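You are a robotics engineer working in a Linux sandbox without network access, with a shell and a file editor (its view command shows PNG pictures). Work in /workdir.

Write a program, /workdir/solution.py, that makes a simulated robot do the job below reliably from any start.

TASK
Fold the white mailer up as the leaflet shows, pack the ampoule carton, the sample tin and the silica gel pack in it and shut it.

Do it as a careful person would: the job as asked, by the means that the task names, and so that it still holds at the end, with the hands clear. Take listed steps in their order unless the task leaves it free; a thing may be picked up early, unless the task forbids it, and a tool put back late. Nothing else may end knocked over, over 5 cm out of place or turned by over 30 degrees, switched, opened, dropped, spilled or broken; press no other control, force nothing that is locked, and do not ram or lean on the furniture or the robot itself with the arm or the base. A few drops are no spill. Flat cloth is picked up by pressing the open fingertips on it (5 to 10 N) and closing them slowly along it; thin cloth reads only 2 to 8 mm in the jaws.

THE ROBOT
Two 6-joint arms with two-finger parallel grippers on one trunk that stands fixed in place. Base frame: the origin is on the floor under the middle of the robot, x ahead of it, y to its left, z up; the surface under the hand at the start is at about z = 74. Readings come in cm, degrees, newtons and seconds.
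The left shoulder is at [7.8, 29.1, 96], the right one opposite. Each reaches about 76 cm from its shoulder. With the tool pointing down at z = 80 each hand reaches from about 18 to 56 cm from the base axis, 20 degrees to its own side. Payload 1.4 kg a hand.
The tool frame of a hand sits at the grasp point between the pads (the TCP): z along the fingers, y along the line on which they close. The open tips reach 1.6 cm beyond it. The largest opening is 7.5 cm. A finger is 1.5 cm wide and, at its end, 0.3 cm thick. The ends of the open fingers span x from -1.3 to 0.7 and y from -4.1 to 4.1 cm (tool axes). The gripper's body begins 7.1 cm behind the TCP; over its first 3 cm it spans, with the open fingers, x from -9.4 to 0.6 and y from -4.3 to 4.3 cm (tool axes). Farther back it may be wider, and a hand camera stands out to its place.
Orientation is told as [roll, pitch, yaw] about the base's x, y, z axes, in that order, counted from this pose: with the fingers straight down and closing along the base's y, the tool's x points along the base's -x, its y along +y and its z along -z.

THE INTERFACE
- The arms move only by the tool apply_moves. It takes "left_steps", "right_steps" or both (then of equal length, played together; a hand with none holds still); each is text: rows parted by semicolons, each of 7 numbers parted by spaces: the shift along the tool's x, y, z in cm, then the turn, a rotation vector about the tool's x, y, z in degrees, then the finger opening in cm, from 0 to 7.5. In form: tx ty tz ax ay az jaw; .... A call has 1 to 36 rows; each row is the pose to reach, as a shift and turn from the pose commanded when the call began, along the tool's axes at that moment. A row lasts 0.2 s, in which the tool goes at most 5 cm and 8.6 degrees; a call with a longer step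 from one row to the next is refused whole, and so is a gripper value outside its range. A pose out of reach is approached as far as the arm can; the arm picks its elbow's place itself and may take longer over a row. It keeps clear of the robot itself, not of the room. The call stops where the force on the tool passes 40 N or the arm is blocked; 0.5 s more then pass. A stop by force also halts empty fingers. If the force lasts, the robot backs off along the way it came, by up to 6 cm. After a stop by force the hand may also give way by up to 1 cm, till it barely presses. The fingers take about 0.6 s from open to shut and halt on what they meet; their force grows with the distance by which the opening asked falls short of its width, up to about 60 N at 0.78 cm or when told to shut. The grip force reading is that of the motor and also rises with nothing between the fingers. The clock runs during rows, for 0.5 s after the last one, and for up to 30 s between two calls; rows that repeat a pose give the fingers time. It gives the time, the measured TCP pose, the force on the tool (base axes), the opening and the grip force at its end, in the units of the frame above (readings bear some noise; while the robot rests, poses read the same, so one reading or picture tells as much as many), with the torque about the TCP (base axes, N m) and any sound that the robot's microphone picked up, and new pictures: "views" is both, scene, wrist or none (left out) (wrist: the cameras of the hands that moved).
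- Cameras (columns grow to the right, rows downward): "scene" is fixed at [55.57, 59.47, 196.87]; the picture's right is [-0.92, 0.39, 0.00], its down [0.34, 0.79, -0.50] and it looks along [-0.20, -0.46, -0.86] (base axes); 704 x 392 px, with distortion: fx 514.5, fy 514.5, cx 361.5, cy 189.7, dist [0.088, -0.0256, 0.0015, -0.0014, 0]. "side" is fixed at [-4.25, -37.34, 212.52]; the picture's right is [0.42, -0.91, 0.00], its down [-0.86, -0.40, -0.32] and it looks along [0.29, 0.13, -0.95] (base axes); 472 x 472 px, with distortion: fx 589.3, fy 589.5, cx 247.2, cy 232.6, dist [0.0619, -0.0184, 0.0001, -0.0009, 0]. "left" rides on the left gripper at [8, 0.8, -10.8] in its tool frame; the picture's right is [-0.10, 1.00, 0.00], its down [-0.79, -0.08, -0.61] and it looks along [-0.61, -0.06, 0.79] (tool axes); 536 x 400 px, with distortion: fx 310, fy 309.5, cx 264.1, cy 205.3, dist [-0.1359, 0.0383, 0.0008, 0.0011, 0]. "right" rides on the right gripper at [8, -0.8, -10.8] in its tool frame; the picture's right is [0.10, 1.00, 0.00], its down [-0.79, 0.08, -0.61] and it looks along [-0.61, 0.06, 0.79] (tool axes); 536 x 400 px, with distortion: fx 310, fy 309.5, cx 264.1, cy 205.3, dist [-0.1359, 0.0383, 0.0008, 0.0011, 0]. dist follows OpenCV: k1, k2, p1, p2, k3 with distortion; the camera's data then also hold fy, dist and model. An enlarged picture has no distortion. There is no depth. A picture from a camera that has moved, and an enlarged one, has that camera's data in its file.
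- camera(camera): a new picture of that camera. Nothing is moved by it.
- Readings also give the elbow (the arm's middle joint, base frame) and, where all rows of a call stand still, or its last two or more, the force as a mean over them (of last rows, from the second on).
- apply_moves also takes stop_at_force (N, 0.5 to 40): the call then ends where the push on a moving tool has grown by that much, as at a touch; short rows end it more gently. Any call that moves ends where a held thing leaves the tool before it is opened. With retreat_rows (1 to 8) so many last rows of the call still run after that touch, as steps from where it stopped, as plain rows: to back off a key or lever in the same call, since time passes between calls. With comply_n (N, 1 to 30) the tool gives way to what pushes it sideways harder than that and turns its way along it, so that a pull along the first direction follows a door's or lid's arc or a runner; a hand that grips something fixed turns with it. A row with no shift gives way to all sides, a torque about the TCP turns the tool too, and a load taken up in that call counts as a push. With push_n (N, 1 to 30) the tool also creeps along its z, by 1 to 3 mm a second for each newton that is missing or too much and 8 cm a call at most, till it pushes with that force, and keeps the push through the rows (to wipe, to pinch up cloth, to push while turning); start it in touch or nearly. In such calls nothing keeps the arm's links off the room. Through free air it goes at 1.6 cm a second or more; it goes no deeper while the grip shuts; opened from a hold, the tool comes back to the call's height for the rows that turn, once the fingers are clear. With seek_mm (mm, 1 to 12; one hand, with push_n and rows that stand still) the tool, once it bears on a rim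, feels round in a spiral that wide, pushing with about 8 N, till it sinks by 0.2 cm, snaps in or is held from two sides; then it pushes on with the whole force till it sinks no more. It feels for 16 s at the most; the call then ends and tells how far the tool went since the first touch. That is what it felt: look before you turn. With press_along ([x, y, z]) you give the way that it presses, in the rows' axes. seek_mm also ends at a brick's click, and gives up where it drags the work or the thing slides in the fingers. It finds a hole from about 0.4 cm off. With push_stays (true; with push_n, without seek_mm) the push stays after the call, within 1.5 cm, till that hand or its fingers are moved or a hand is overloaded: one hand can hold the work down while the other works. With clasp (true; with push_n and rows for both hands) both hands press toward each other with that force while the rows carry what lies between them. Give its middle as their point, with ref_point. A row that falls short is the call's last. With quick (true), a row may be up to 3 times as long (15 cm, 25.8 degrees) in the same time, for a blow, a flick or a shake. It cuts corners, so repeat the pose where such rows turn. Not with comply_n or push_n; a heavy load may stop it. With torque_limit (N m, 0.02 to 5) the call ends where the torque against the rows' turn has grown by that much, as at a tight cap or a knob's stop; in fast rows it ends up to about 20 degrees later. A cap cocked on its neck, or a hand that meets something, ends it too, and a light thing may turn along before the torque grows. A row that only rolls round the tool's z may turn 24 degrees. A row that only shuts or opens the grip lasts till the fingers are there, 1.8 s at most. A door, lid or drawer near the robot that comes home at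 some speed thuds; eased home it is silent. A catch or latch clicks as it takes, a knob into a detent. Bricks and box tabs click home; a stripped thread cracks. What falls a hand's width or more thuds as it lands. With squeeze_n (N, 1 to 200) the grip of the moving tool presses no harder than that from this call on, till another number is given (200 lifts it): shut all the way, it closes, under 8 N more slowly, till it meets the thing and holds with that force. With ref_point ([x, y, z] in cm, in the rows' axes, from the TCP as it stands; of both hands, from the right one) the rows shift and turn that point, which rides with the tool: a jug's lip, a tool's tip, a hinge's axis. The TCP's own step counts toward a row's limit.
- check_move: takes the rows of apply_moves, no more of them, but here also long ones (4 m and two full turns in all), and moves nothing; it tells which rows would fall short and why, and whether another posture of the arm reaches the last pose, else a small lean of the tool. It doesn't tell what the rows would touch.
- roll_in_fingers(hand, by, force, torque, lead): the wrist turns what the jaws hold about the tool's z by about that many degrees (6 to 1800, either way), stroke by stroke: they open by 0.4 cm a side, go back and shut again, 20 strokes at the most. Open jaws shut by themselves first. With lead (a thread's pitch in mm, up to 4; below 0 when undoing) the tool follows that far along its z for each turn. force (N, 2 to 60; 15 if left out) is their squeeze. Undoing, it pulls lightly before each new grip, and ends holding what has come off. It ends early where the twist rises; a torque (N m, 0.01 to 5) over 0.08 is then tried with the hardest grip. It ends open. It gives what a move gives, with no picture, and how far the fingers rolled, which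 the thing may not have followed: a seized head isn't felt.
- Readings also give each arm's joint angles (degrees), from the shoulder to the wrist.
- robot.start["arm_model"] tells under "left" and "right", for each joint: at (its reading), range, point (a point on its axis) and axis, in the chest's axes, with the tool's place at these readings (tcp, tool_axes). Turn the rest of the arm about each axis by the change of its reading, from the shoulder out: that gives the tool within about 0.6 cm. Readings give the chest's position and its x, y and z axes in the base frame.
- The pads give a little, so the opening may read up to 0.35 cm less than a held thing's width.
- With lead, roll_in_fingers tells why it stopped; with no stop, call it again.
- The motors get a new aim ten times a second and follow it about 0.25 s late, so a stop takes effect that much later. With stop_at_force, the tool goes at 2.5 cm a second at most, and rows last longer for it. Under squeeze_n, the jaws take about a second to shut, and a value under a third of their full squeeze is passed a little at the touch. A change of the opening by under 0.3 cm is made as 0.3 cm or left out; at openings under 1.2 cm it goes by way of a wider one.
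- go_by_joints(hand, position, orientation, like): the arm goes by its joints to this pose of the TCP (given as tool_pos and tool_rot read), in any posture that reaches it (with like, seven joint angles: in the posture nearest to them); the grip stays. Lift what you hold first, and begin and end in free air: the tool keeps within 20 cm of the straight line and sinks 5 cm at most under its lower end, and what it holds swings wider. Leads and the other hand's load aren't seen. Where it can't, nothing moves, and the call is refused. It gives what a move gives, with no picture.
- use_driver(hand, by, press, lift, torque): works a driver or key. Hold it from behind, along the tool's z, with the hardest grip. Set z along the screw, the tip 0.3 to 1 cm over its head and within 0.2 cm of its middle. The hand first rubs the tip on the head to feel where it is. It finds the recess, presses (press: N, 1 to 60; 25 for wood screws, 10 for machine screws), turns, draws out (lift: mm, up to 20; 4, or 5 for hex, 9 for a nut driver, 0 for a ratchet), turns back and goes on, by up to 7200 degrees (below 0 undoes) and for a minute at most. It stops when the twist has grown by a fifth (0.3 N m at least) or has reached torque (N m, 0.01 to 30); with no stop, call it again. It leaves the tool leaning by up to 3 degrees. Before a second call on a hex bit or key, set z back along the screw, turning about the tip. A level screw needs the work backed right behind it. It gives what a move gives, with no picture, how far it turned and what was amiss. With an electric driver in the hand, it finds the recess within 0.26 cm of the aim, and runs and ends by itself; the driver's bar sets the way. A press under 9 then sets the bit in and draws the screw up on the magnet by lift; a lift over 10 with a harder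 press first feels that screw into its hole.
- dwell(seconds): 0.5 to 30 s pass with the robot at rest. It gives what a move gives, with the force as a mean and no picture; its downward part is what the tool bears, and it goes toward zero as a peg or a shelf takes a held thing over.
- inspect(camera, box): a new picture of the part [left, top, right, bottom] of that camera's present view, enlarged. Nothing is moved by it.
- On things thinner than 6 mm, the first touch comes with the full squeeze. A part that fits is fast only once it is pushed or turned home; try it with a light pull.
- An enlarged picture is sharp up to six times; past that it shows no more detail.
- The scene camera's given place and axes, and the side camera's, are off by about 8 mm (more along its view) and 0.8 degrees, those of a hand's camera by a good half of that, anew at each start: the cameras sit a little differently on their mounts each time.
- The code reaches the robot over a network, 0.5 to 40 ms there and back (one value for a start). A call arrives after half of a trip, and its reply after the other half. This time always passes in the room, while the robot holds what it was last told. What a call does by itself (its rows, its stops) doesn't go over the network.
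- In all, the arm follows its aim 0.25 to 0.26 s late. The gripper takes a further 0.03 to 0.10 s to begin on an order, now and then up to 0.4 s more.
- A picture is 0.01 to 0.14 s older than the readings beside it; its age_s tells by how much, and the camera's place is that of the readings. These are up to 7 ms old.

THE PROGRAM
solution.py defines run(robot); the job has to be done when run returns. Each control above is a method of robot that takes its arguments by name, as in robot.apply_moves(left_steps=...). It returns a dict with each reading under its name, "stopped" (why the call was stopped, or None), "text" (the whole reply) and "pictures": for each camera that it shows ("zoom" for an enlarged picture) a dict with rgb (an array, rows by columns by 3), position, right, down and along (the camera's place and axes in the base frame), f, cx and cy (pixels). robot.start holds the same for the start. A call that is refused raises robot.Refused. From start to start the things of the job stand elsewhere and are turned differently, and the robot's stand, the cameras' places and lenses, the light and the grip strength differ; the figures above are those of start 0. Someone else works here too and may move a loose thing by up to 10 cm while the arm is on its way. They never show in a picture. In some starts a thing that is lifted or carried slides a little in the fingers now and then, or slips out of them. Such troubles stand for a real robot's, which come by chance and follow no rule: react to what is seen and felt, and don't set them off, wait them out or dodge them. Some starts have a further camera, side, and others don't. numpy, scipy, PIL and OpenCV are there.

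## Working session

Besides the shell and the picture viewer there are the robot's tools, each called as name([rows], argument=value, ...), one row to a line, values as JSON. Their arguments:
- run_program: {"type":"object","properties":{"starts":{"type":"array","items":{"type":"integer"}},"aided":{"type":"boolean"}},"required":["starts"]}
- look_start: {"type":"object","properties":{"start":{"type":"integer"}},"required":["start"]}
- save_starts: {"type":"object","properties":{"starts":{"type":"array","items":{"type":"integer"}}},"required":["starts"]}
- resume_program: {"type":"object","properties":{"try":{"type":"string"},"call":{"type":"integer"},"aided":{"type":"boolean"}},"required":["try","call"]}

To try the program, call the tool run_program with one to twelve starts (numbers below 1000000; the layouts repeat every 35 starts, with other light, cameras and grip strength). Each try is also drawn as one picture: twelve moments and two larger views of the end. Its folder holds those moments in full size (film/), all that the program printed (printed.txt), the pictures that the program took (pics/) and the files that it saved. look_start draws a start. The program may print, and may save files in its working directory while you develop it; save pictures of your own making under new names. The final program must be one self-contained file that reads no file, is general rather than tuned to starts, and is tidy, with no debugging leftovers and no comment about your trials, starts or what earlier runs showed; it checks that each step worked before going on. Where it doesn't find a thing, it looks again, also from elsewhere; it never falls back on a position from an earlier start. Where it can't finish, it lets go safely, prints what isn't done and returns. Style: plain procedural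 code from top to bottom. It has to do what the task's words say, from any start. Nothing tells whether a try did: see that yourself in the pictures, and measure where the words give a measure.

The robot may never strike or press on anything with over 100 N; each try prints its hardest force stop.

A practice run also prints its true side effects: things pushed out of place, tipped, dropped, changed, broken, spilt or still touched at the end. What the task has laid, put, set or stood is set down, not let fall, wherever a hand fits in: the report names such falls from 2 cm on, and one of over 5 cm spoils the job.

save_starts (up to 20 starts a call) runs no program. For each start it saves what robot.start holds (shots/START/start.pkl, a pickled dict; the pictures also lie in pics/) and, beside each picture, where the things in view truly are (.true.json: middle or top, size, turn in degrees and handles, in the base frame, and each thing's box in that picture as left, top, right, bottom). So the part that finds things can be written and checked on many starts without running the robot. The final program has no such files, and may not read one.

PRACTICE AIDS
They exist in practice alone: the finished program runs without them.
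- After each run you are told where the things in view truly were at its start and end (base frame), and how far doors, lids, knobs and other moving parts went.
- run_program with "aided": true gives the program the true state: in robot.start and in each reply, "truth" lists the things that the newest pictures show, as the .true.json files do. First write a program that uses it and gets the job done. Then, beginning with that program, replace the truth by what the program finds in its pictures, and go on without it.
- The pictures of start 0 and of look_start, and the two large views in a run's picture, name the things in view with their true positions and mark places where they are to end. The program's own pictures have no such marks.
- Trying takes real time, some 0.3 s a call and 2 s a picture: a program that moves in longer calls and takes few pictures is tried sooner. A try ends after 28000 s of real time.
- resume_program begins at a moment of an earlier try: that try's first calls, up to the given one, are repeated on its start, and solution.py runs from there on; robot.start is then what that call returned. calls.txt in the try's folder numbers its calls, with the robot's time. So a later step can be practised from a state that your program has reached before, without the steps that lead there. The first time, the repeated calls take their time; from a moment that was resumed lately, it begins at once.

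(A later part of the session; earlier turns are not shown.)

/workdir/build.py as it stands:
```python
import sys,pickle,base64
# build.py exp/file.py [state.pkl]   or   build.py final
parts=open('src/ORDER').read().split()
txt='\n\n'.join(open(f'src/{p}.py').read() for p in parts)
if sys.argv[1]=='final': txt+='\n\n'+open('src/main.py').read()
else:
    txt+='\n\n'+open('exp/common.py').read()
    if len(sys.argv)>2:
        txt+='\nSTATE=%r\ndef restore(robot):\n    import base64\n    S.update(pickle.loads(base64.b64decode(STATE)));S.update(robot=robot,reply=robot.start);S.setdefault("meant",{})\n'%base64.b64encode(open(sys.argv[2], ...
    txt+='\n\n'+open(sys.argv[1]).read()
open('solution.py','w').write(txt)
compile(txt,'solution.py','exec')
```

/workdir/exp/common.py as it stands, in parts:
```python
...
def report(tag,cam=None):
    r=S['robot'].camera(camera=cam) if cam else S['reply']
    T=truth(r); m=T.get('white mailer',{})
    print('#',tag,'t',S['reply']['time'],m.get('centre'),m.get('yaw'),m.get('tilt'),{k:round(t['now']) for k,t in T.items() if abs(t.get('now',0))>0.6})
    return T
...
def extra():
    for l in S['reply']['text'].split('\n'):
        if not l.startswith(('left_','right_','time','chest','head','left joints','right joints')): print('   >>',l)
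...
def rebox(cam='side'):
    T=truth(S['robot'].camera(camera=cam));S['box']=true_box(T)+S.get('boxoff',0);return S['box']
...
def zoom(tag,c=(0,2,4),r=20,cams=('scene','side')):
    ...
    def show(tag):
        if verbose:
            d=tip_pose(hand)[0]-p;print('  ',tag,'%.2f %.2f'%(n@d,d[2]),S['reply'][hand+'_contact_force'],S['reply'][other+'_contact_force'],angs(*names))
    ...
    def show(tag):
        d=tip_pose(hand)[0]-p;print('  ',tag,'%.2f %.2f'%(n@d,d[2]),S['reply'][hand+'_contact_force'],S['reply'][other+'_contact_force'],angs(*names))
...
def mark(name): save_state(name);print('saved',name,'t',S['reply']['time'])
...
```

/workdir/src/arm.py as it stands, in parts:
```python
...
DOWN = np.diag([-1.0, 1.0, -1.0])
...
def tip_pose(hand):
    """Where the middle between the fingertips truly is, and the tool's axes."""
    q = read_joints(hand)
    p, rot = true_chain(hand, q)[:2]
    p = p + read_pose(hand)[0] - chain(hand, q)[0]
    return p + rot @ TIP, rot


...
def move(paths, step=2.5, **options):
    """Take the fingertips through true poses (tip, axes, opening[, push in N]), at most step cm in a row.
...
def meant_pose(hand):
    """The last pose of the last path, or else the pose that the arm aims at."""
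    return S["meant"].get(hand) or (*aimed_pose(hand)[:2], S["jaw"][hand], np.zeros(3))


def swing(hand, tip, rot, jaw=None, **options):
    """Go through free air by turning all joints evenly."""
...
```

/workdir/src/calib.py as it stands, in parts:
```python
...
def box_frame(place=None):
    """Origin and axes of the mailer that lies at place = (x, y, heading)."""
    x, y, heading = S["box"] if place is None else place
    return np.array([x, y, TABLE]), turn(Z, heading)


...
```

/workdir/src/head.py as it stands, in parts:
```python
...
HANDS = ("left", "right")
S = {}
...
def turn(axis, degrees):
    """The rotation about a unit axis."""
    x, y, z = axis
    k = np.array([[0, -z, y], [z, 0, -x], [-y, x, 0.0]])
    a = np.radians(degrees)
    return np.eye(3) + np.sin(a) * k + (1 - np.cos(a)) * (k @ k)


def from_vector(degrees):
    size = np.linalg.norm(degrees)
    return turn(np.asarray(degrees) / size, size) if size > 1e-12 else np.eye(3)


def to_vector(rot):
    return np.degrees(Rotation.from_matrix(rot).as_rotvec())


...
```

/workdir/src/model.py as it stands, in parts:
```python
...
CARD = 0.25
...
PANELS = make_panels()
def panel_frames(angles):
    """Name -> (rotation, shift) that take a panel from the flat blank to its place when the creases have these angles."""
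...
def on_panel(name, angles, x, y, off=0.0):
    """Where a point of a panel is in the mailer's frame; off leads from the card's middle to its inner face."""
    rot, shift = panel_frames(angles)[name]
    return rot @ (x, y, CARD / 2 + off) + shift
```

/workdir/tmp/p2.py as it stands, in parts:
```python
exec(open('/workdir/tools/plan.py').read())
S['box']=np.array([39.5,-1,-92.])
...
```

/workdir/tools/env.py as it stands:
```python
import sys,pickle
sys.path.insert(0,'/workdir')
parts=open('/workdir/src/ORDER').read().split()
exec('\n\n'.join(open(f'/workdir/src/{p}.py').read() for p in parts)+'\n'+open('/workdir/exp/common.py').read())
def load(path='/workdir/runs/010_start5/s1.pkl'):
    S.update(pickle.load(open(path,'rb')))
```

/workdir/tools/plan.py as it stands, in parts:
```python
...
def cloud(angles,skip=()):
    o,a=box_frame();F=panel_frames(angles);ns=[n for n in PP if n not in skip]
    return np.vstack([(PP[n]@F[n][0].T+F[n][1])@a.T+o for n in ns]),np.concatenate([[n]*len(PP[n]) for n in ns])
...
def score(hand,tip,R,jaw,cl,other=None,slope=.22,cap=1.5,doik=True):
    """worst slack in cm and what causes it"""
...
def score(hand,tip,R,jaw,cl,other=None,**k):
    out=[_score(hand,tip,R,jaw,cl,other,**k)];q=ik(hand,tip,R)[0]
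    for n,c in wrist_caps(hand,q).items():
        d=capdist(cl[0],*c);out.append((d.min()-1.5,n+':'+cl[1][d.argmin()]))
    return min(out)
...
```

```bash
cd /workdir && cp exp/common.py exp/common_old.py && python3 - <<'E'
import ast
src=open('exp/common_old.py').read();T=ast.parse(src);L=src.split('\n')
fn={}
for n in T.body:
    if isinstance(n,ast.FunctionDef):fn[n.name]='\n'.join(L[n.lineno-1:n.end_lineno])
keep='truth true_box report extra save_state quick_calibration angs resync rebox drag zoom see_box show guarded mark'.split()
open('exp/common.py','w').write('import pickle, time\nnp.set_printoptions(precision=2, suppress=True, linewidth=160)\n'+'\n'.join(fn[k] for k in keep)+'\n')
open('src/touch.py','w').write('''# ---------------------------------------------------------------- touching the mailer
def W(x, y, z):
    """A point of the mailer's frame in the base frame."""
    origin, axes = box_frame()
    return origin + axes @ np.array([x, y, z], float)


def V(x, y, z):
    """A direction of the mailer's frame in the base frame."""
    return box_frame()[1] @ np.array([x, y, z], float)


def B(p):
    """A point of the base frame in the mailer's frame."""
    origin, axes = box_frame()
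    return (p - origin) @ axes


def att(heading, lean=0, bank=0, side=1):
    """Tool axes relative to the mailer; side = -1 gives the mirror image.

    The hand's broad side points along heading, it leans away from that side and banks to the right of it."""
    if side < 0:
        heading, bank = 180 - heading, -bank
    return turn(Z, S["box"][2] + heading) @ turn(X, bank) @ turn(Y, -lean) @ DOWN


def keyed(knots, attitudes, side=1):
    """An attitude that changes smoothly with an angle."""
    return lambda t: att(*[np.interp(t, knots, column) for column in zip(*attitudes)], side)


def normal(name, angles):
    return box_frame()[1] @ panel_frames(angles)[name][0][:, 2]


def tip_corners(rot, jaw):
    return np.array([[x, s * (jaw / 2 + y), 0] for x in (-0.67, 0.67) for s in (1, -1) for y in (0, 0.3)]) @ rot.T


def contact(name, angles, x, y, rot, jaw=0, face=-1, finger=0):
    """Where the hand must be for a fingertip to touch this point of a panel's outer (-1) or inner (1) face."""
    n = normal(name, angles) * face
    corners, off = tip_corners(rot, jaw), 0
    if finger:
        off = -rot[:, 1] * finger * jaw / 2
        corners = corners[(corners @ rot[:, 1]) * finger > 0] + off
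    return W(*on_panel(name, angles, x, y, face * CARD / 2)) + off - n * (corners @ n).min()


def against(name, angles, x, y, rot, jaw=0, face=-1):
    """Like contact, but the panel's edge may also rest on the side of a finger."""
    back = np.arange(0, 6.8, 0.15)[:, None]
    wide = 0.67 - np.linspace(0, 1, 6) * (1.35 + 0.9 * back)
    thick = jaw / 2 + np.interp(back, [0, 2.5, 6.7], [0.3, 0.8, 2.7]) + 0 * wide
    skin = np.vstack([np.c_[wide.ravel(), s * thick.ravel(), -(back + 0 * wide).ravel()] for s in (1, -1)])
    axes = box_frame()[1] @ panel_frames(angles)[name][0]
    local = skin @ rot.T @ axes + [x, y, 0]
    outline = np.array(PANELS[name][3], np.float32)
    over = np.array([cv2.pointPolygonTest(outline, (float(a), float(b)), False) >= 0 for a, b in local[:, :2]])
    return W(*on_panel(name, angles, x, y, face * CARD / 2)) - face * axes[:, 2] * (face * local[over, 2]).min()


def force(hand):
    return np.array(S["reply"][hand + "_contact_force"])


def hold(hand, x, y, rot, newtons=20, jaw=0, above=4):
    """Come down on the card and pin it to the table."""
    p = W(x, y, CARD + 0.03) - Z * tip_corners(rot, jaw)[:, 2].min() * (jaw > 0)
    move({hand: [(p + above * Z, rot, jaw), (p + 1.2 * Z, rot, jaw)]}, step=2)
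    push = -5 * Z
    move({hand: [(p, rot, jaw), (p, rot, jaw, push)]}, step=0.3)
    for wanted in (0.65 * newtons, newtons):
        push = push - (wanted * Z - force(hand)) * (0.6, 0.6, 1)
        move({hand: [(p, rot, jaw, push)]}, step=0.3)


def let_up(hand, height=4):
    p, rot, jaw, _ = meant_pose(hand)
    clear = p - 0.8 * rot[:, 2]
    move({hand: [(p, rot, jaw), (clear, rot, jaw), (clear + height * Z, rot, jaw)]}, step=1.5)
''')
E
cat src/ORDER; echo head model arm vision calib touch > src/ORDER
cat > exp/mech.py <<'E'
def edge_lift(hand,e,n,r,R,jaw=3,over=3.4,counter=6,upto=70,first=34,gap=.35):
    other=HANDS[hand=='left'];hp,hR,hj,hF=meant_pose(other)
    C=tip_corners(R,jaw);low=C[C[:,2]<C[:,2].min()+.3];p=W(*e,0)-Z*C[:,2].min()-n*(low@n).max()
    def at(a,o,dz=0):
        a=np.radians(a);return (p+(r-r*np.cos(a)+o)*n+(r*np.sin(a)+dz)*Z,R,jaw)
    held=lambda c:(hp,hR,hj,hF-c*n)
    move({hand:[at(0,-gap,3),at(0,-gap,.8)]})
    move({hand:[at(0,-gap,-.25)]},step=.3);p=p+(tip_pose(hand)[0]-p)[2]*Z
    move({hand:[at(0,-gap,-.05),at(0,over,.02*over)],other:[held(0),held(counter)]},step=.4)
    move({hand:[at(0,over,.02*over+.9)]},step=.12)
    move({hand:[at(a,over,.1) for a in np.linspace(15,first,4)]},step=.35)
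    move({hand:[at(first,-2.2),at(0,-1,1)],other:[held(0)]},step=1.2)
    move({hand:[at(0,-1,.1)]},step=.3);report('set','side')
    move({hand:[at(0,2,.15),at(15,2.2,-.2),at(30,2,-.6),at(45,1.4,-1)],other:[held(3)]},step=.5)
    move({hand:[at(a,.9,-1.3) for a in np.linspace(55,upto,3)],other:[held(0)]},step=.7)
def lift_wing():
    move({'left':[(W(-14,8,6),att(90,20,-12),3)],'right':[(W(8,12,6),att(118,35,0),0)]})
    hold('right',1,17.5,att(118,35,0),22);rebox()
    edge_lift('left',(-13.88,19.2),V(1,0,0),5.67,att(90,20,-14))
    p,R,j,_=meant_pose('left');move({'left':[(p+V(-5,0,0),R,j),(p+V(-7,0,2),R,j)]},step=1);report('wing','side')
    let_up('right')
def under_lid(c,t,l=0):
    R=keyed([0,90,130],[(95,12,-56),(80,0,-50),(80,5,-35)])(t+l)
    return (np.maximum(against('lid',{c:t,'lid':l},-6.6,18.5,R)+V(np.interp(t,[0,20,50],[-2.6,-1.3,0]),0,0),(0,-99,74.9)),R,0)
def crease_front():
    hold('right',0,-9,att(168,22,0),jaw=4.2);rebox()
    R=under_lid('base',0)[1]
    move({'left':[(W(-17,18.5,5),R,0)]});move({'left':[(W(-14,18.5,.7),R,0),(W(-11,18.5,.7),R,0)]},step=1)
    move({'left':[under_lid('base',t) for t in (2,6,12,20)]},step=.7)
    move({'left':[under_lid('base',t) for t in np.linspace(28,60,5)]},step=1.5)
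    move({'left':[under_lid('base',t) for t in (50,40,30,20,10,2)]+[(W(-12,18.5,.8),R,0)]},step=2)
    let_up('right',5)
def back_over():
    N=('front wall','back wall','lid','tuck flap','left back ear')
    hold('right',3,-3,att(125,22,-27),22,above=5);rebox()
    move({'left':[under_lid('back',t) for t in (2,6,12,20,30,45)]},step=.8)
    move({'left':[under_lid('back',t) for t in np.linspace(55,110,7)]},step=1.5);show(110,*N)
    R=att(5,15,-32);M=att(42,8,-36)
    at=lambda t,f,k=0,y=11.3,R=R:(contact('back',{'back':t},-4.5,y,R),R,0,f*normal('back',{'back':t+k}))
    move({'left':[at(111,3,0,14.5,M),at(113,5)]},step=.7);show('slid',*N)
    move({'left':[at(125,6),at(135,9)]},step=.4);show(135,*N)
    for t,f,k in((145,18,5),(151,22,5),(156,26,0),(160,29,0),(162,30,0)):
        move({'left':[at(t,f,k)]*2},step=.3);show(t,*N)
        if np.linalg.norm(force('left'))>33:break
    move({'left':[at(t,f,k) for t,f,k in((152,8,5),(140,5,5),(130,3,0),(115,2,0),(100,0,0),(80,0,0))]},step=.6);show('return',*N)
    p,R,j,_=meant_pose('left');move({'left':[(p+V(-14,2,-1),R,j),(W(-22,0,12),att(45,20,-10),0)]});report('back free','side')
def front_over():
    let_up('right',3)
    hold('right',5.5,2,att(180,25,-4),above=3);rebox()
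    N=('front wall','back wall','left front ear')
    A=keyed([17,85,150,170],[(176,14,-17),(174,26,-15),(171,34,-8),(171,32,-4)],-1);x=-4.5
    at=lambda t,f=0,k=0,o=0:(against('front',{'front':t},x,-np.interp(t,[100,140],[11,11.5]),A(t))+V(0,o,0),A(t),0,f*normal('front',{'front':t+k}))
    move({'left':[(W(-12,-11,9),att(4,14,8),0),(W(x,-13.4,3),A(0),0)]});move({'left':[(W(x,-13.2,.5),A(0),0)]},step=1)
    move({'left':[(W(x,-11.5,.5),A(0),0),(W(x,-10,.6),A(0),0),at(30,0,0,1.8),at(45,0,0,1.5)]},step=.4);show(45,*N)
    move({'left':[at(t,5) for t in(60,75)]},step=.6);show(75,*N)
    move({'left':[at(t,5) for t in(90,105,120,135)]},step=.6);show(135,*N)
    for t,f,k in((145,13,10),(153,17,10),(160,20,5),(162,22,0)):
        move({'left':[at(t,f,k)]*2},step=.3);show(t,*N)
    move({'left':[at(t,f,k) for t,f,k in((152,8,5),(140,5,5),(120,3,0),(100,1,0),(85,0,0),(75,0,0))]},step=.6)
    p,R,j,_=meant_pose('left');move({'left':[(p+V(0,-2.5,0),R,0),(p+V(-3,-3,7),R,0)]});report('front free','side')
def fold_ear(s,which,ang,upto=150,N=()):
    hand=HANDS[s>0];name='%s ear %s'%(which,'LR'[s>0])
    K=[(20,-6,37),(89,29,35),(131,28,26)] if which=='front' else [(62,14,44),(70,20,42),(78,27,28)]
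    A=keyed([0,75,150],K,s);t0=ang.get(name,0)
    def at(t,back=0):
        a={**ang,name:t};y=np.interp(t,[70,140],[9.8,7.8])*(-1 if which=='front' else 1)
        return (contact(name,a,13.3*s,y,A(t))-back*normal(name,a),A(t),0)
    p,R,j=at(t0,1.6)
    move({hand:[(p+V(5*s,0,6),R,0)]});move({hand:[(p+V(4*s,0,1),R,0),(p,R,0),at(t0,.3)]},step=1.2)
    move({hand:[at(t) for t in np.linspace(t0,upto,12)[1:]]},step=.8);show(name,*N)
    move({hand:[at(t) for t in np.linspace(upto,50,6)[1:]]},step=2);p,R,j=at(50)
    move({hand:[(p+V(3*s,0,2),R,0),(p+V(7*s,0,7),att(75,15,30,s),0)]})
def start_side(s,N=()):
    hand=HANDS[s>0];other=HANDS[s<0];hp,hR,hj,hF=meant_pose(other);n=V(-s,0,0);R=att(90,10,14,s);jaw=3;r=13.6;over=2.6
    C=tip_corners(R,jaw);low=C[C[:,2]<C[:,2].min()+.3];p=W(22.92*s,-.3,0)-Z*C[:,2].min()-n*(low@n).max()
    def at(a,o,dz=0):
        a=np.radians(a);return (p+(r-r*np.cos(a)+o)*n+(r*np.sin(a)+dz)*Z,R,jaw)
    held=lambda c:(hp,hR,hj,hF-c*n)
    move({hand:[at(0,-.4,7),at(0,-.4,.8)]})
    move({hand:[at(0,-.4,-.25)]},step=.3);p=p+(tip_pose(hand)[0]-p)[2]*Z
    move({hand:[at(0,-.4,-.05),at(0,over,.02*over)],other:[held(0),held(4)]},step=.4)
    move({hand:[at(0,over,.02*over+.9)]},step=.12)
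    move({hand:[at(a,over,.1) for a in np.linspace(7,40,5)]},step=.4);show('first',*N)
    move({hand:[at(40,-4.5),at(20,-4,1),at(0,-2.5,3)],other:[held(0)]},step=1.5);report('set','side')
def roll_side(s,N=()):
    hand=HANDS[s>0];w,t,i=(k+'LR'[s>0] for k in('wall ','top ','inner '))
    A=keyed([0,90,180,230,270],[(90,25,35),(90,25,30),(90,27,15),(90,30,8),(90,30,2)],s)
    def up(a): return (against(i,{w:a,t:6},21.7*s,0,A(a)),A(a),0,1.5*normal(i,{w:a}))
    move({hand:[(W(24.5*s,0,2),A(0),0),(W(24*s,0,.55),A(0),0),(W(21.5*s,0,.6),A(0),0)]},step=.7)
    move({hand:[up(a) for a in(12,20,30,45,60,70,80,88)]},step=1);show(88,*N)
    def over(f):
        a={w:90,t:min(f,90),i:max(f-90,0)};R=A(90+f);x=np.interp(f,[0,90,180],[21.7,21.2,20.8])*s
        jaw=max(0,(np.interp(f,[0,80,110,180],[10.6,10.6,9.6,9.45])-s*on_panel(i,a,x,0,-CARD/2)[0])/abs(R[:,1]@V(1,0,0)))
        return (contact(i,a,x,-1,R,jaw,finger=s),R,jaw,normal(i,a)*np.interp(f,[0,20,90,120],[1.5,3.5,3,0]))
    a0=10
    for a1 in(45,75,100,125,150,172):
        move({hand:[over(f) for f in np.linspace(a0,a1,4)[1:]]},step=.6);a0=a1;show('%d w%.1f'%(a1,S['reply'][hand+'_width']),*N,)
        if a1 in(150,):zoom('r%d'%a1,(8*s,0,5),9)
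    p,R,j,_=over(180);move({hand:[(p,R,.6),(p,R,0),(p,R,0)]});show('shut w%.2f'%S['reply'][hand+'_width'],*N);extra()
    move({hand:[(p,R,3)]});move({hand:[(p-9*R[:,2],R,3)]},step=1.5);report('rolled','side');zoom('done',(8*s,0,5),9)
E
sed -i "s#txt+='\\\\n\\\\n'+open('exp/common.py').read()#txt+='\\\\n\\\\n'+open('exp/common.py').read()+open('exp/mech.py').read()#" build.py; grep -n common build.py
cat > exp/h5.py <<'E'
@guarded
def run():
    S['boxoff']=np.array([.24,-.55,.19]);rebox();lift_wing();crease_front();mark('s2');back_over();mark('s3');front_over();mark('s4');zoom('a',(0,0,3),18)
E
python3 build.py exp/h5.py runs/024_start5/s1.pkl
```

```text
head model arm vision calib
7:    txt+='\n\n'+open('exp/common.py').read()+open('exp/mech.py').read()
```

resume_program(try="runs/024_start5", call=56, aided=true)

```text
start 5: the program ran to its end; ended at 202 s after 70 calls; force stops 0; side effects: sp box is still touched; picture: runs/059_start5/film.png
truly, at the start (base frame, cm): white mailer middle [35.9, -1.4, 74.1], turned -77.0 degrees; ampoule carton middle [27.2, 26.9, 74.8], turned 8.0 degrees; white mailer inside top [36.3, -1.3, 74.3], turned -77.0 degrees; sample tin middle [35.2, 38.1, 74.8], turned -43.0 degrees; silica gel pack middle [27.6, -31.3, 74.8], turned 17.0 degrees; white mailer left inner wall middle [31.5, 17.9, 74.1], turned to 0.0 degrees (shut 90.0, open 0.0); white mailer left wall top middle [32.3, 14.4, 74.1], turned to 0.0 degrees (shut 90.0, open 0.0); white mailer front wall middle [27.0, -3.4, 74.1], turned to 0.0 degrees (shut 90.0, open 0.0); white mailer left back ear middle [42.1, 12.0, 74.1], turned to 0.0 degrees (shut 90.0, open 0.0); white mailer right front ear middle [29.7, -14.7, 74.1],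 turned to -0.0 degrees (shut 90.0, open 0.0); white mailer left outer wall middle [33.1, 10.9, 74.1], turned to -0.0 degrees (shut 90.0, open 0.0); white mailer left front ear middle [24.5, 8.0, 74.1], turned to -0.0 degrees (shut 90.0, open 0.0); white mailer right outer wall middle [38.7, -13.6, 74.1], turned to -0.0 degrees (shut 90.0, open 0.0); white mailer left lid wing middle [51.3, 13.0, 74.1], turned to 0.0 degrees (shut 90.0, open 0.0); white mailer right wall top middle [39.5, -17.1, 74.1], turned to 0.0 degrees (shut 90.0, open 0.0); white mailer back wall middle [44.8, 0.7, 74.1], turned to -0.0 degrees (shut 90.0, open 0.0)
truly, at the end (base frame, cm): white mailer middle [40.1, -0.8, 74.1], turned -99.0 degrees; ampoule carton middle [27.2, 26.9, 74.8], turned 8.0 degrees; white mailer inside top [40.5, -0.9, 74.3], turned -99.0 degrees; sample tin middle [35.2, 38.1, 74.8], turned -43.0 degrees; silica gel pack middle [27.6, -31.3, 74.8], turned 17.0 degrees; white mailer back wall middle [46.1, -1.7, 77.4], turned to 86.8 degrees (shut 90.0, open 0.0); white mailer right outer wall middle [38.2, -13.3, 74.1], turned to 0.0 degrees (shut 90.0, open 0.0); white mailer right back ear middle [46.2, -12.8, 77.2], turned to -42.6 degrees (shut 90.0, open 0.0); white mailer front wall middle [33.9, 0.1, 77.3], turned to 83.4 degrees (shut 90.0, open 0.0); white mailer right front ear middle [31.0, -10.9, 77.1], turned to -28.7 degrees (shut 90.0, open 0.0); white mailer right wall top middle [37.7, -16.8, 74.2], turned to 0.0 degrees (shut 90.0, open 0.0); white mailer left front ear middle [34.4, 11.5, 77.1], turned to -28.7 degrees (shut 90.0, open 0.0); white mailer right lid wing middle [48.0, -12.8, 85.3], turned to 0.1 degrees (shut 90.0, open 0.0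); white mailer lid middle [49.6, -2.3, 85.3], turned to -32.6 degrees (shut 90.0, open 0.0); white mailer right inner wall middle [37.1, -20.3, 74.2], turned to -0.0 degrees (shut 90.0, open 0.0); white mailer left back ear middle [49.2, 9.2, 77.2], turned to -32.2 degrees (shut 90.0, open 0.0)
truly, parts that move: white mailer left inner wall turns from 90 (shut) to 0 (open) degrees: 0 at the start, 0 to 0 on the way, -0 at the end; white mailer left wall top turns from 90 (shut) to 0 (open) degrees: 0 at the start, 0 to 0.1 on the way, 0 at the end; white mailer front wall turns from 90 (shut) to 0 (open) degrees: 0 at the start, 0 to 154.8 on the way, 83.4 at the end; white mailer left back ear turns from 90 (shut) to 0 (open) degrees: 0 at the start, -78.9 to 0.1 on the way, -32.2 at the end; white mailer right front ear turns from 90 (shut) to 0 (open) degrees: -0 at the start, -54.9 to 0.1 on the way, -28.7 at the end; white mailer left outer wall turns from 90 (shut) to 0 (open) degrees: -0 at the start, -0 to 0.5 on the way, 0 at the end; white mailer left front ear turns from 90 (shut) to 0 (open) degrees: -0 at the start, -54.9 to -0 on the way, -28.7 at the end; white mailer right outer wall turns from 90 (shut) to 0 (open) degrees: -0 at the start, -0 to 0.7 on the way, 0 at the end
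# set t 101.3 [38.5, 0.0, 74.2] -86.0 0 {'left lid wing': 7}
# wing t 108.7 [38.5, 0.0, 74.2] -86.0 0 {'left lid wing': 28}
saved s2 t 135.5
   110 l [-7.3  2.8 11.8] [-4  4  1] r [ 2.9 -3.   0.3] [ 1  0 18] 17 112 7 0 0 | 39.4 -1.0 -95.0 
   slid l [-4.   4.3  5.6] [0 1 5] r [ 2.9 -3.   0.3] [ 0 -1 18] 17 123 -8 - 0 | 39.4 -1.0 -95.0 
   135 l [-4.1  2.7  4.3] [ 1  8 10] r [ 2.9 -3.   0.3] [ 0  0 17] 17 139 -38 - -7 | 39.4 -1.0 -95.0 
   145 l [-4.2  2.   3.2] [ 1 11 17] r [ 2.9 -3.   0.3] [ 0 -1 17] 17 149 -53 - -32 | 39.4 -1.0 -95.0 
   151 l [-4.3  1.6  2.3] [ 0  7 14] r [ 2.9 -3.   0.3] [ 1 -1 18] 17 159 -67 - -71 | 39.4 -1.0 -95.0 
   156 l [-4.4  1.3  2. ] [ 2 11 20] r [ 2.9 -3.   0.3] [ 1 -1 17] 17 161 -70 - -78 | 39.4 -1.0 -95.0 
   160 l [-4.4  1.3  1.8] [ 0  9 27] r [ 2.9 -3.   0.3] [ 1  0 18] 17 162 -70 - -79 | 39.4 -1.0 -95.0 
   162 l [-4.4  1.3  1.7] [ 0 12 30] r [ 2.9 -3.   0.3] [ 1 -1 17] 17 162 -70 - -79 | 39.4 -1.0 -95.0 
   return l [-3.8  8.8  4.9] [ 0 -4  0] r [ 2.9 -3.   0.3] [ 1  0 18] 17 108 -33 - -43 | 39.4 -1.0 -95.0 
# back free t 170.2 [39.4, -1.0, 74.1] -95.0 0 {'front wall': 17, 'back wall': 89, 'right back ear': -43, 'lid': -32, 'left lid wing': 28}
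saved s3 t 170.2
   45 l [ -5.  -10.4   2. ] [-1 -3 -2] r [4.9 1.8 0.3] [ 1  0 19] 35 88 0 | 39.8 -0.9 -97.0 
   75 l [-5.1 -7.6  4.9] [ 0 -2 -2] r [4.8 1.9 0.3] [-1  0 18] 63 87 0 | 40.1 -0.8 -99.0 
   135 l [-4.8 -2.7  4.3] [-1 -5  2] r [4.8 1.9 0.3] [ 2 -1 18] 117 87 0 | 40.1 -0.8 -99.0 
   145 l [-5.3 -2.2  3.2] [ 0 -4  4] r [4.8 1.9 0.3] [ 0 -1 19] 132 87 0 | 40.1 -0.8 -99.0 
   153 l [-5.3 -1.8  2.6] [ 0 -4 13] r [4.8 1.9 0.3] [ 0 -1 19] 140 87 -10 | 40.1 -0.8 -99.0 
   160 l [-5.3 -1.6  2.1] [-5 -6 24] r [4.8 1.9 0.3] [ 1 -1 19] 148 87 -31 | 40.1 -0.8 -99.0 
   162 l [-5.3 -1.3  1.8] [-1 -6 17] r [4.8 1.9 0.3] [ 2 -1 20] 155 87 -55 | 40.1 -0.8 -99.0 
# front free t 202.1 [40.1, -0.8, 74.1] -99.0 0 {'back wall': 87, 'right back ear': -43, 'front wall': 83, 'right front ear': -29, 'left front ear': -29, 'lid': -33, 'left back ear': -32}
saved s4 t 202.1
```

```bash
cd /workdir && grep -n "202\.\|170\.2\|135\.5" runs/059_start5/calls.txt | tail -8; cat > exp/h6.py <<'E'
@guarded
def run():
    rebox()
    ang={'front':85,'back':87,'lid':-33,'wing L':28,'front ear L':-29,'front ear R':-29,'back ear L':-32,'back ear R':-43}
    swing('left',W(-17,-10,10),att(90,10,-20))
    fold_ear(-1,'front',ang,N=('front wall','left front ear'))
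    fold_ear(-1,'back',ang,N=('back wall','left back ear'));report('ears','side')
    let_up('right',9);swing('right',W(17,-10,10),att(90,10,20))
    hold('left',-4.5,-.5,att(0,25,0),16,above=9);rebox();mark('s5')
    fold_ear(1,'front',ang,N=('front wall','right front ear'))
    fold_ear(1,'back',ang,N=('back wall','right back ear'));report('ears','side');rebox();mark('s6');zoom('a',(0,0,3),18)
E
python3 build.py exp/h6.py runs/059_start5/s4.pkl
```

```text
103:103 170.2 s apply_moves
104:104 170.2 s camera
121:121 202.1 s apply_moves
122:122 202.1 s camera
123:123 202.2 s camera
124:124 202.2 s inspect
125:125 202.3 s camera
126:126 202.3 s inspect
```

resume_program(try="runs/059_start5", call=122, aided=true)

```text
start 5: the program ran to its end; ended at 277 s after 36 calls; force stops 0; side effects: sp box is still touched; picture: runs/060_start5/film.png
truly, at the start (base frame, cm): white mailer middle [35.9, -1.4, 74.1], turned -77.0 degrees; ampoule carton middle [27.2, 26.9, 74.8], turned 8.0 degrees; white mailer inside top [36.3, -1.3, 74.3], turned -77.0 degrees; sample tin middle [35.2, 38.1, 74.8], turned -43.0 degrees; silica gel pack middle [27.6, -31.3, 74.8], turned 17.0 degrees; white mailer left inner wall middle [31.5, 17.9, 74.1], turned to 0.0 degrees (shut 90.0, open 0.0); white mailer left wall top middle [32.3, 14.4, 74.1], turned to 0.0 degrees (shut 90.0, open 0.0); white mailer front wall middle [27.0, -3.4, 74.1], turned to 0.0 degrees (shut 90.0, open 0.0); white mailer left back ear middle [42.1, 12.0, 74.1], turned to 0.0 degrees (shut 90.0, open 0.0); white mailer right front ear middle [29.7, -14.7, 74.1], turned to -0.0 degrees (shut 90.0, open 0.0); white mailer left outer wall middle [33.1, 10.9, 74.1], turned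 to -0.0 degrees (shut 90.0, open 0.0); white mailer left front ear middle [24.5, 8.0, 74.1], turned to -0.0 degrees (shut 90.0, open 0.0); white mailer right outer wall middle [38.7, -13.6, 74.1], turned to -0.0 degrees (shut 90.0, open 0.0); white mailer left lid wing middle [51.3, 13.0, 74.1], turned to 0.0 degrees (shut 90.0, open 0.0); white mailer right wall top middle [39.5, -17.1, 74.1], turned to 0.0 degrees (shut 90.0, open 0.0); white mailer back wall middle [44.8, 0.7, 74.1], turned to -0.0 degrees (shut 90.0, open 0.0)
truly, at the end (base frame, cm): white mailer middle [40.1, -0.8, 74.1], turned -99.0 degrees; ampoule carton middle [27.2, 26.9, 74.8], turned 8.0 degrees; white mailer inside top [40.5, -0.9, 74.3], turned -99.0 degrees; sample tin middle [35.2, 38.1, 74.8], turned -43.0 degrees; silica gel pack middle [27.6, -31.3, 74.8], turned 17.0 degrees; white mailer left front ear middle [37.2, 10.1, 77.7], turned to 58.3 degrees (shut 90.0, open 0.0); white mailer left back ear middle [45.4, 8.4, 77.5], turned to 70.0 degrees (shut 90.0, open 0.0); white mailer left outer wall middle [42.0, 11.6, 74.1], turned to 0.0 degrees (shut 90.0, open 0.0); white mailer front wall middle [33.5, 0.2, 77.3], turned to 75.3 degrees (shut 90.0, open 0.0); white mailer back wall middle [46.3, -1.8, 77.4], turned to 83.3 degrees (shut 90.0, open 0.0); white mailer left wall top middle [42.6, 15.2, 74.2], turned to 0.0 degrees (shut 90.0, open 0.0); white mailer right lid wing middle [48.9, -12.9, 84.9], turned to 0.1 degrees (shut 90.0, open 0.0); white mailer right inner wall middle [37.1, -20.3, 74.2], turned to -0.0 degrees (shut 90.0, open 0.0); white mailer right wall top middle [37.7, -16.8, 74.2], turned to 0.0 degrees (shut 90.0, open 0.0); white mailer right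 back ear middle [46.4, -12.9, 77.0], turned to -43.0 degrees (shut 90.0, open 0.0); white mailer right outer wall middle [38.2, -13.3, 74.2], turned to 0.0 degrees (shut 90.0, open 0.0)
truly, parts that move: white mailer left inner wall turns from 90 (shut) to 0 (open) degrees: 0 at the start, 0 to 0 on the way, -0 at the end; white mailer left wall top turns from 90 (shut) to 0 (open) degrees: 0 at the start, 0 to 0.1 on the way, 0 at the end; white mailer front wall turns from 90 (shut) to 0 (open) degrees: 0 at the start, 0 to 154.8 on the way, 75.3 at the end; white mailer left back ear turns from 90 (shut) to 0 (open) degrees: 0 at the start, -78.9 to 139.8 on the way, 70 at the end; white mailer right front ear turns from 90 (shut) to 0 (open) degrees: -0 at the start, -54.9 to 143.5 on the way, 64.5 at the end; white mailer left outer wall turns from 90 (shut) to 0 (open) degrees: -0 at the start, -0 to 0.5 on the way, 0 at the end; white mailer left front ear turns from 90 (shut) to 0 (open) degrees: -0 at the start, -54.9 to 142.4 on the way, 58.3 at the end; white mailer right outer wall turns from 90 (shut) to 0 (open) degrees: -0 at the start, -0 to 0.7 on the way, 0 at the end
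   front ear L l [-5.8 -2.9  2.4] [-1 -2  0] r [5.  1.6 0.3] [ 0 -1 18] 81 142 | 40.1 -0.8 -99.0 
   back ear L l [-5.6  3.1  2.2] [-1 -1  1] r [5.  1.6 0.3] [ 1  0 19] 82 140 | 40.1 -0.8 -99.0 
# ears t 233.9 [40.1, -0.8, 74.1] -99.0 0 {'back wall': 82, 'right back ear': -43, 'front wall': 80, 'right front ear': -28, 'left lid wing': 28, 'left back ear': 70}
saved s5 t 247.5
   front ear R l [-4.6 -0.9  0.2] [ 1  1 18] r [ 5.7 -3.   2.4] [1 0 0] 82 144 | 40.1 -0.8 -99.0 
   back ear R l [-4.6 -0.9  0.2] [ 1  1 16] r [5.5 3.3 2.4] [ 1 -1  1] 83 -43 | 40.1 -0.8 -99.0 
# ears t 276.3 [40.1, -0.8, 74.1] -99.0 0 {'left front ear': 58, 'left back ear': 70, 'front wall': 75, 'back wall': 83, 'right back ear': -43}
saved s6 t 276.3
```

```bash
cd /workdir && grep -l "shut w" runs/*/printed.txt; grep -h -A0 -E "^   (60|88|45|75|100|125|150|172|shut) |rolled|>>" runs/049_start5/printed.txt | cut -c1-200; ls runs/049_start5
```

```text
runs/047_start5/printed.txt
runs/048_start5/printed.txt
runs/049_start5/printed.txt
runs/051_start5/printed.txt
   88 l [-3.7 -0.6  0.2] [-1 -1 19] r [ 9.6 -0.1 12.5] [ 1 -1 -1] 74 26 8 84 79 75 53 | 40.6 -0.8 -84.0 
   88 l [-3.7 -0.6  0.2] [-1  0 18] r [ 7.6  0.1 11.6] [ 1 -1  2] 86 26 8 88 87 75 53 | 40.6 -0.8 -84.0 
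--
   88 l [-10.8   3.7   3.8] [-2 -2 17] r [ 9.5 -0.2 12.5] [ 2 -1 -1] 81 19 4 86 - - - | 41.4 -2.3 -75.0 
   45 w5.6 l [-10.7   3.8   3.8] [-2 -3 17] r [ 7.7 -1.2 10.2] [ 0 -1  2] 90 35 14 92 92 - - | 41.4 -2.3 -76.0 
   75 w6.9 l [-10.7   3.8   3.8] [-2 -1 16] r [ 7.1 -1.1  7.5] [0 0 2] 88 61 18 93 94 - - | 41.4 -2.3 -76.0 
   100 w6.1 l [-10.7   3.8   3.8] [-2 -2 18] r [ 7.  -1.1  5.7] [ 1 -1  4] 88 56 48 91 92 74 - | 41.4 -2.3 -76.0 
   125 w4.6 l [-10.7   3.8   3.8] [-1 -2 16] r [ 7.3 -0.8  4.3] [ 3 -3  9] 90 43 84 93 93 74 - | 41.4 -2.3 -76.0 
   150 w3.4 l [-10.7   3.8   3.8] [-1 -1 13] r [ 7.8 -0.9  3.8] [ 5 -9 28] 89 33 106 90 89 74 - | 41.4 -2.2 -76.0 
   172 w3.1 l [-10.7   3.9   3.8] [-1 -3 11] r [ 8.1 -0.9  3.4] [  2 -14  32] 90 31 111 90 89 75 - | 41.5 -2.2 -76.0 
   shut w3.07 l [-10.7   3.9   3.8] [-1 -2  9] r [ 8.2 -0.9  3.4] [  0 -11  29] 90 31 112 90 89 75 - | 41.5 -2.2 -76.0 
calls.txt
film
film.png
pics
printed.txt
s6.pkl
s7.pkl
solution.py
z_end.png
z_r150.png
```

```bash
cd /workdir && sed -i "s#open('/workdir/exp/common.py').read())#open('/workdir/exp/common.py').read()+open('/workdir/exp/mech.py').read())#" tools/env.py && cat > tools/dry.py <<'E'
exec(open('/workdir/tools/plan.py').read())
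D={'ang':{},'skip':(),'pose':{},'n':0}
def state(ang,skip=()): D['ang']=dict(ang);D['skip']=skip;D['cl']=cloud(ang,skip=('base',)+tuple(skip))
def put(hand,p,R,j=0): D['pose'][hand]=(p,R,j,np.zeros(3))
def meant_pose(hand): return D['pose'][hand]
def tip_pose(hand): return D['pose'][hand][:2]
def force(hand): return np.array([0,0,18.])
def move(paths,step=2.5,**k):
    import inspect
    for hand,path in paths.items():
        worst=[];other=D['pose'].get(HANDS[hand=='left'])
        for pose in path:
            pose=(np.asarray(pose[0],float),*pose[1:],np.zeros(3))[:4];last=D['pose'].get(hand,pose)
            v=to_vector(pose[1]@last[1].T);n=int(max(np.linalg.norm(pose[0]-last[0])/1.2,np.linalg.norm(v)/8,0))+1;w=[]
            for t in np.arange(1,n+1)/n:
                w.append(score(hand,last[0]+t*(pose[0]-last[0]),from_vector(t*v)@last[1],last[2]+t*(pose[2]-last[2]),D['cl'],other and other[:3]))
            worst.append(min(w));D['pose'][hand]=pose
        f=inspect.stack()[1]
        bad=[(i,w) for i,w in enumerate(worst) if w[0]<D.get('thr',.3)]
        if bad:print(f.function,f.lineno,hand[0],'/%d'%len(worst),' '.join('%d:%.1f(%s)'%(i,*w) for i,w in bad))
def swing(hand,p,R,jaw=0,**k): put(hand,p,R,jaw or 0)
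def show(*a,**k):pass
report=zoom=rebox=extra=mark=show
S['reply']={'left_width':0,'right_width':0}
E
cat > tmp/d1.py <<'E'
exec(open('/workdir/tools/dry.py').read())
S['box']=np.array([40.,-1,-95.])
ang={'front':85,'back':87,'lid':-33,'wing L':28,'front ear L':-35,'front ear R':-35,'back ear L':-40,'back ear R':-43}
for s in(-1,1):
    k='LR'[s>0]
    put(HANDS[s<0],*((W(5.5,2,.3),att(180,25,-4)) if s<0 else (W(-4.5,-.5,.3),att(0,25,0))));put(HANDS[s>0],W(17*s,-10,10),att(90,10,20,s))
    for w in('front','back'):
        print(k,w);state(ang,(w+' ear '+k,));fold_ear(s,w,ang);ang[w+' ear '+k]=68
E
python3 tmp/d1.py
```

```text
L front
fold_ear 752 l /1 0:0.0(shelf)
fold_ear 752 l /3 0:-1.2(shelf) 1:-1.6(shelf) 2:-1.0(shelf)
fold_ear 753 l /11 0:0.2(shelf) 8:0.1(body:wing L) 9:-1.0(body:wing L) 10:-0.6(body:wing L)
fold_ear 754 l /5 0:-0.8(body:wing L) 1:-0.0(body:wing L)
L back
fold_ear 752 l /3 1:-1.9(body:wing L) 2:-1.4(body:wing L)
fold_ear 753 l /11 0:-0.4(body:wing L) 7:-1.5(g1:front ear L) 8:-1.7(g1:front ear L) 9:-1.5(g1:front ear L) 10:-1.0(body:wing L)
fold_ear 754 l /5 0:-1.5(g1:front ear L) 1:-1.6(g1:front ear L) 2:-1.6(g1:front ear L)
R front
fold_ear 752 r /1 0:-2.8(shelf)
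fold_ear 752 r /3 0:-3.1(shelf) 1:-3.0(shelf) 2:-2.2(shelf)
fold_ear 753 r /11 0:-1.1(shelf) 1:-0.3(ik) 10:-0.4(g1:front)
fold_ear 754 r /5 0:0.0(g1:front)
R back
fold_ear 752 r /3 1:-2.3(g1:wing R) 2:-1.5(g1:wing R)
fold_ear 753 r /11 0:0.2(g1:wing R) 7:-1.4(g-1:front ear R) 8:-1.7(g-1:front ear R) 9:-1.5(g-1:front ear R) 10:-1.1(g-1:front ear R)
fold_ear 754 r /5 0:-1.5(g-1:front ear R) 1:-1.6(g-1:front ear R) 2:-1.6(g-1:front ear R)
```

```bash
cd /workdir && cat >> tools/plan.py <<'E'
def cma(cost,x0,sig,n=600,lam=16,seed=0):
    rng=np.random.default_rng(seed);m=np.array(x0,float);d=len(m);C=np.diag(np.array(sig,float)**2);mu=lam//3
    w=np.log(mu+.5)-np.log(np.arange(1,mu+1));w/=w.sum();best=(cost(m),m.copy())
    for g in range(n//lam):
        Xs=rng.multivariate_normal(m,C,lam);f=np.array([cost(x) for x in Xs]);o=f.argsort()
        if f[o[0]]<best[0]:best=(f[o[0]],Xs[o[0]].copy())
        Dv=Xs[o[:mu]]-m;m=m+w@Dv;C=.85*C+.15*(Dv.T*w)@Dv
    f=cost(m);return min(best,(f,m),key=lambda b:b[0])
def softmin(s): return np.log(np.exp(-3*np.minimum(s,1.5)).sum())/3
E
cat > tmp/e1.py <<'E'
exec(open('/workdir/tools/plan.py').read())
import sys
s=int(sys.argv[1]);k='LR'[s>0];hand=HANDS[s>0]
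S['box']=np.array([40.5,-1,-94.])
other=(W(5.5,2,.3),att(180,25,-4),0) if s<0 else (W(-4.5,-.5,.3),att(0,25,0),0)
KN=[-45,25,95,160];E=[-62,-45,-10,25,60,95,118,140,160]
for which,second in(('front',0),('back',1),('back',0),('front',1)):
    ang={'front':86,'back':86,'lid':-33,'wing L':28,'front ear L':-40,'front ear R':-40,'back ear L':-42,'back ear R':-42}
    if s>0:ang.update({'front ear L':85,'back ear L':85})
    name=which+' ear '+k
    if second:ang[('front' if which=='back' else 'back')+' ear '+k]=85
    CL=[cloud({**ang,name:max(e,-45)},skip=('base',)) for e in E];sg=-1 if which=='front' else 1
    def ev(v):
        A=keyed(KN,v[:12].reshape(4,3),s);o=[]
        for e,cl in zip(E,CL):
            y=np.interp(e,[60,140],[9.6,8.2]);R=A(e)
            o.append(score(hand,contact(name,{**ang,name:e},13.3*s,y*sg,R),R,0,cl,other))
        return o
    cost=lambda v:softmin(np.array([e[0] for e in ev(v)]))+.002*np.abs(np.diff(v.reshape(4,3),axis=0)).sum()
    starts=[[(20,-6,37),(50,10,37),(95,29,33),(150,28,10)],[(120,20,50),(100,20,45),(90,20,30),(60,0,20)]] if which=='front' else [[(100,15,55),(80,15,48),(70,20,35),(40,20,10)],[(150,30,0),(150,25,10),(100,20,25),(40,10,20)]]
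    for st in starts:
        f,v=cma(cost,np.ravel(st),[14,9,9]*4,500)
        print(k,which,second,'%.2f'%f,v.reshape(4,3).round().astype(int).tolist(),' '.join('%.1f(%s)'%e for e in ev(v)),flush=True)
E
export OMP_NUM_THREADS=1 OPENBLAS_NUM_THREADS=1; time (python3 tmp/e1.py 1 > tmp/o1.txt & python3 tmp/e1.py -1 > tmp/o2.txt; wait); cat tmp/o1.txt tmp/o2.txt | sed 's/ ear /E/g;s/front/F/g;s/back/B/g'
```

```text
R F 0 0.90 [[26, 6, 23], [29, -2, 22], [108, 21, 23], [169, 33, 25]] -0.2(f1:FER) 0.7(shelf) 1.4(f1:FER) 0.6(f1:FER) 0.9(f1:FER) 0.2(f1:FER) 0.3(body:wing R) 0.2(g1:FER) 0.0(g1:FER)
R F 0 1.10 [[151, 36, 72], [128, 21, 41], [87, 11, 40], [87, 2, 28]] -0.5(j5:inner R) -0.4(body:inner R) 1.2(body:inner R) 1.8(f1:FER) 2.2(body:wing R) 1.5(f1:FER) 0.7(g1:FER) -0.1(g1:FER) -0.3(g1:FER)
R B 1 1.76 [[89, 29, 78], [71, 12, 65], [97, 22, 41], [104, 41, 29]] -1.3(f1:BER) -1.0(body:inner R) -0.0(body:inner R) 0.9(body:inner R) 1.7(g1:wing R) 0.5(body:wing R) 0.2(g-1:FER) -0.5(g-1:FER) -0.8(cam:F)
R B 1 2.04 [[116, 47, 43], [109, 31, 5], [108, 40, 7], [96, 38, 21]] -1.7(f-1:BER) -0.7(cam:inner R) -1.0(g1:wing R) -0.2(f1:BER) 0.1(f1:BER) -0.8(f1:BER) -1.0(g-1:FER) -0.9(g-1:FER) -0.9(f1:BER)
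R B 0 1.64 [[68, 11, 60], [67, 10, 46], [69, 10, 46], [74, 32, 32]] -1.5(f1:BER) 1.2(body:inner R) 1.7(cam:FER) 2.4(f1:BER) 2.3(g1:wing R) 1.4(body:wing R) 0.1(cam:FER) -0.0(cam:FER) -0.4(cam:F)
R B 0 1.78 [[98, 39, 66], [100, 47, 49], [89, 31, 36], [51, 4, 51]] -1.4(f1:BER) -0.3(cam:wall R) 0.1(cam:inner R) -0.1(cam:FER) 1.0(cam:FER) 0.6(cam:FER) -0.2(cam:FER) -0.5(cam:FER) -0.7(g1:wing R)
R F 1 0.91 [[26, 6, 22], [27, 6, 30], [111, 26, 27], [166, 29, 25]] -0.3(f1:FER) 0.6(f1:FER) 1.9(ik) 0.9(f1:FER) 1.1(f1:FER) 0.4(f1:FER) 0.2(body:wing R) 0.2(g1:FER) -0.1(g1:FER)
R F 1 1.43 [[139, 16, 63], [122, 20, 30], [63, 6, 25], [76, -2, 18]] -0.9(f1:FER) 0.9(body:inner R) 0.9(f1:FER) 1.0(f1:FER) 2.7(f1:FER) 0.0(g1:FER) -0.2(g-1:BER) -0.6(f-1:BER) -0.3(g-1:BER)
L F 0 0.96 [[20, 8, 22], [30, 9, 42], [98, 39, 41], [164, 28, 24]] 0.2(f-1:FEL) 0.8(f-1:FEL) 1.8(ik) 1.4(ik) 1.5(f-1:FEL) 0.8(g-1:FEL) 0.2(body:wing L) -0.1(body:lid) -0.2(g-1:FEL)
L F 0 1.25 [[131, 20, 73], [97, 7, 58], [38, -4, 33], [72, -4, 53]] -0.6(f-1:FEL) -0.1(body:inner L) 0.9(body:inner L) 1.8(body:inner L) 2.0(f-1:FEL) 0.8(f-1:FEL) 0.6(f-1:FEL) -0.0(body:wing L) -0.4(g1:FEL)
L B 1 1.30 [[100, 1, 43], [74, 7, 53], [67, -19, 61], [61, 2, 68]] -0.7(f1:BEL) -0.3(body:wing L) 0.9(body:wing L) 2.2(body:inner L) 1.9(body:inner L) 0.3(body:wing L) 0.1(body:wing L) -0.1(body:inner L) -0.8(g-1:B)
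L B 1 2.20 [[173, 56, 13], [135, 45, 4], [79, 32, 16], [58, 30, 21]] -1.7(body:wing L) -1.4(table) -0.9(g-1:wing L) 0.0(f-1:BEL) 0.7(f-1:BEL) -0.2(f-1:FEL) -1.0(g1:FEL) -0.5(f-1:BEL) -0.8(f-1:BEL)
L B 0 0.89 [[136, 25, 40], [80, 26, 44], [67, 28, 39], [74, 37, 30]] -0.3(f1:BEL) 0.1(body:wing L) 0.5(body:wing L) 1.0(cam:FEL) 0.9(cam:FEL) 0.3(cam:FEL) 0.8(cam:FEL) 0.4(cam:F) -0.4(cam:F)
L B 0 1.60 [[192, 40, -61], [131, 43, -39], [110, 47, 11], [56, 25, 30]] -0.9(f1:BEL) 0.2(body:inner L) 0.9(table) 0.2(f1:BEL) -0.0(body:FEL) -0.2(cam:FEL) -0.3(cam:FEL) -0.2(f-1:BEL) -0.3(f-1:BEL)
L F 1 0.82 [[24, 15, 23], [47, 22, 27], [87, 31, 39], [177, 35, 19]] 0.5(ik) 0.9(f-1:FEL) 1.5(shelf) 1.8(f-1:FEL) 1.2(f-1:FEL) 0.3(g-1:FEL) 0.0(body:wing L) 0.0(g-1:FEL) 0.1(body:BEL)
L F 1 1.19 [[125, 12, 72], [106, 18, 42], [77, 23, 56], [74, -2, 65]] -0.7(f-1:FEL) 0.0(body:inner L) 1.8(body:inner L) 2.5(f-1:FEL) 2.6(body:inner L) 1.5(f-1:FEL) 1.0(body:wall L) -0.1(f-1:BEL) -0.4(g1:F)
real	6m20.379s
user	11m53.442s
sys	0m0.354s
```

```bash
cd /workdir
cat tmp/o.py; ls shots/5 shots/5/pics
```

```text
exec(open('/workdir/tools/env.py').read());import json
k=2.2;xs=np.arange(90,5,-1/k);ys=np.arange(60,-60,-1/k)
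G=np.stack([*np.meshgrid(xs,ys,indexing='ij'),np.full((len(xs),len(ys)),74.)],-1)
tiles=[]
for s in range(35):
    st=pickle.load(open(f'/workdir/shots/{s}/start.pkl','rb'));S['error']={}
    sh=shot_of('scene',st['pictures']['scene']);px,ins=project(sh,G)
    im=cv2.remap(np.ascontiguousarray(sh['rgb']),px[...,0].astype('f4'),px[...,1].astype('f4'),1)*ins[...,None]
    im=np.ascontiguousarray(im.astype('u1'))
    P=lambda x,y:(int((60-y)*k),int((90-x)*k))
    for p in PANELS.values(): cv2.polylines(im,[np.array([P(37.5+y,-x) for x,y in p[3]])],True,(0,0,255),1)
    for t in json.load(open(f'/workdir/shots/{s}/pics/000_scene.true.json'))['things']:
        if 'mailer' not in t['name']: cv2.circle(im,P(*t['centre'][:2]),6,(0,255,0),1)
    cv2.putText(im,str(s),(3,14),0,.5,(255,255,0),1);tiles.append(im)
tiles.append(tiles[0]*0)
cv2.imwrite('/workdir/tmp/m.png',np.vstack([np.hstack(tiles[i:i+6]) for i in range(0,36,6)])[...,::-1])
shots/5:
pics
start.pkl

shots/5/pics:
000_left.json
000_left.png
000_left.true.json
000_right.json
000_right.png
000_right.true.json
000_scene.json
000_scene.png
000_scene.true.json
000_side.json
000_side.png
000_side.true.json
```

```bash
cd /workdir && sed -i 's/37.5+y/40+y/' tmp/o.py && python3 tmp/o.py
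```

```text
(no output)
```

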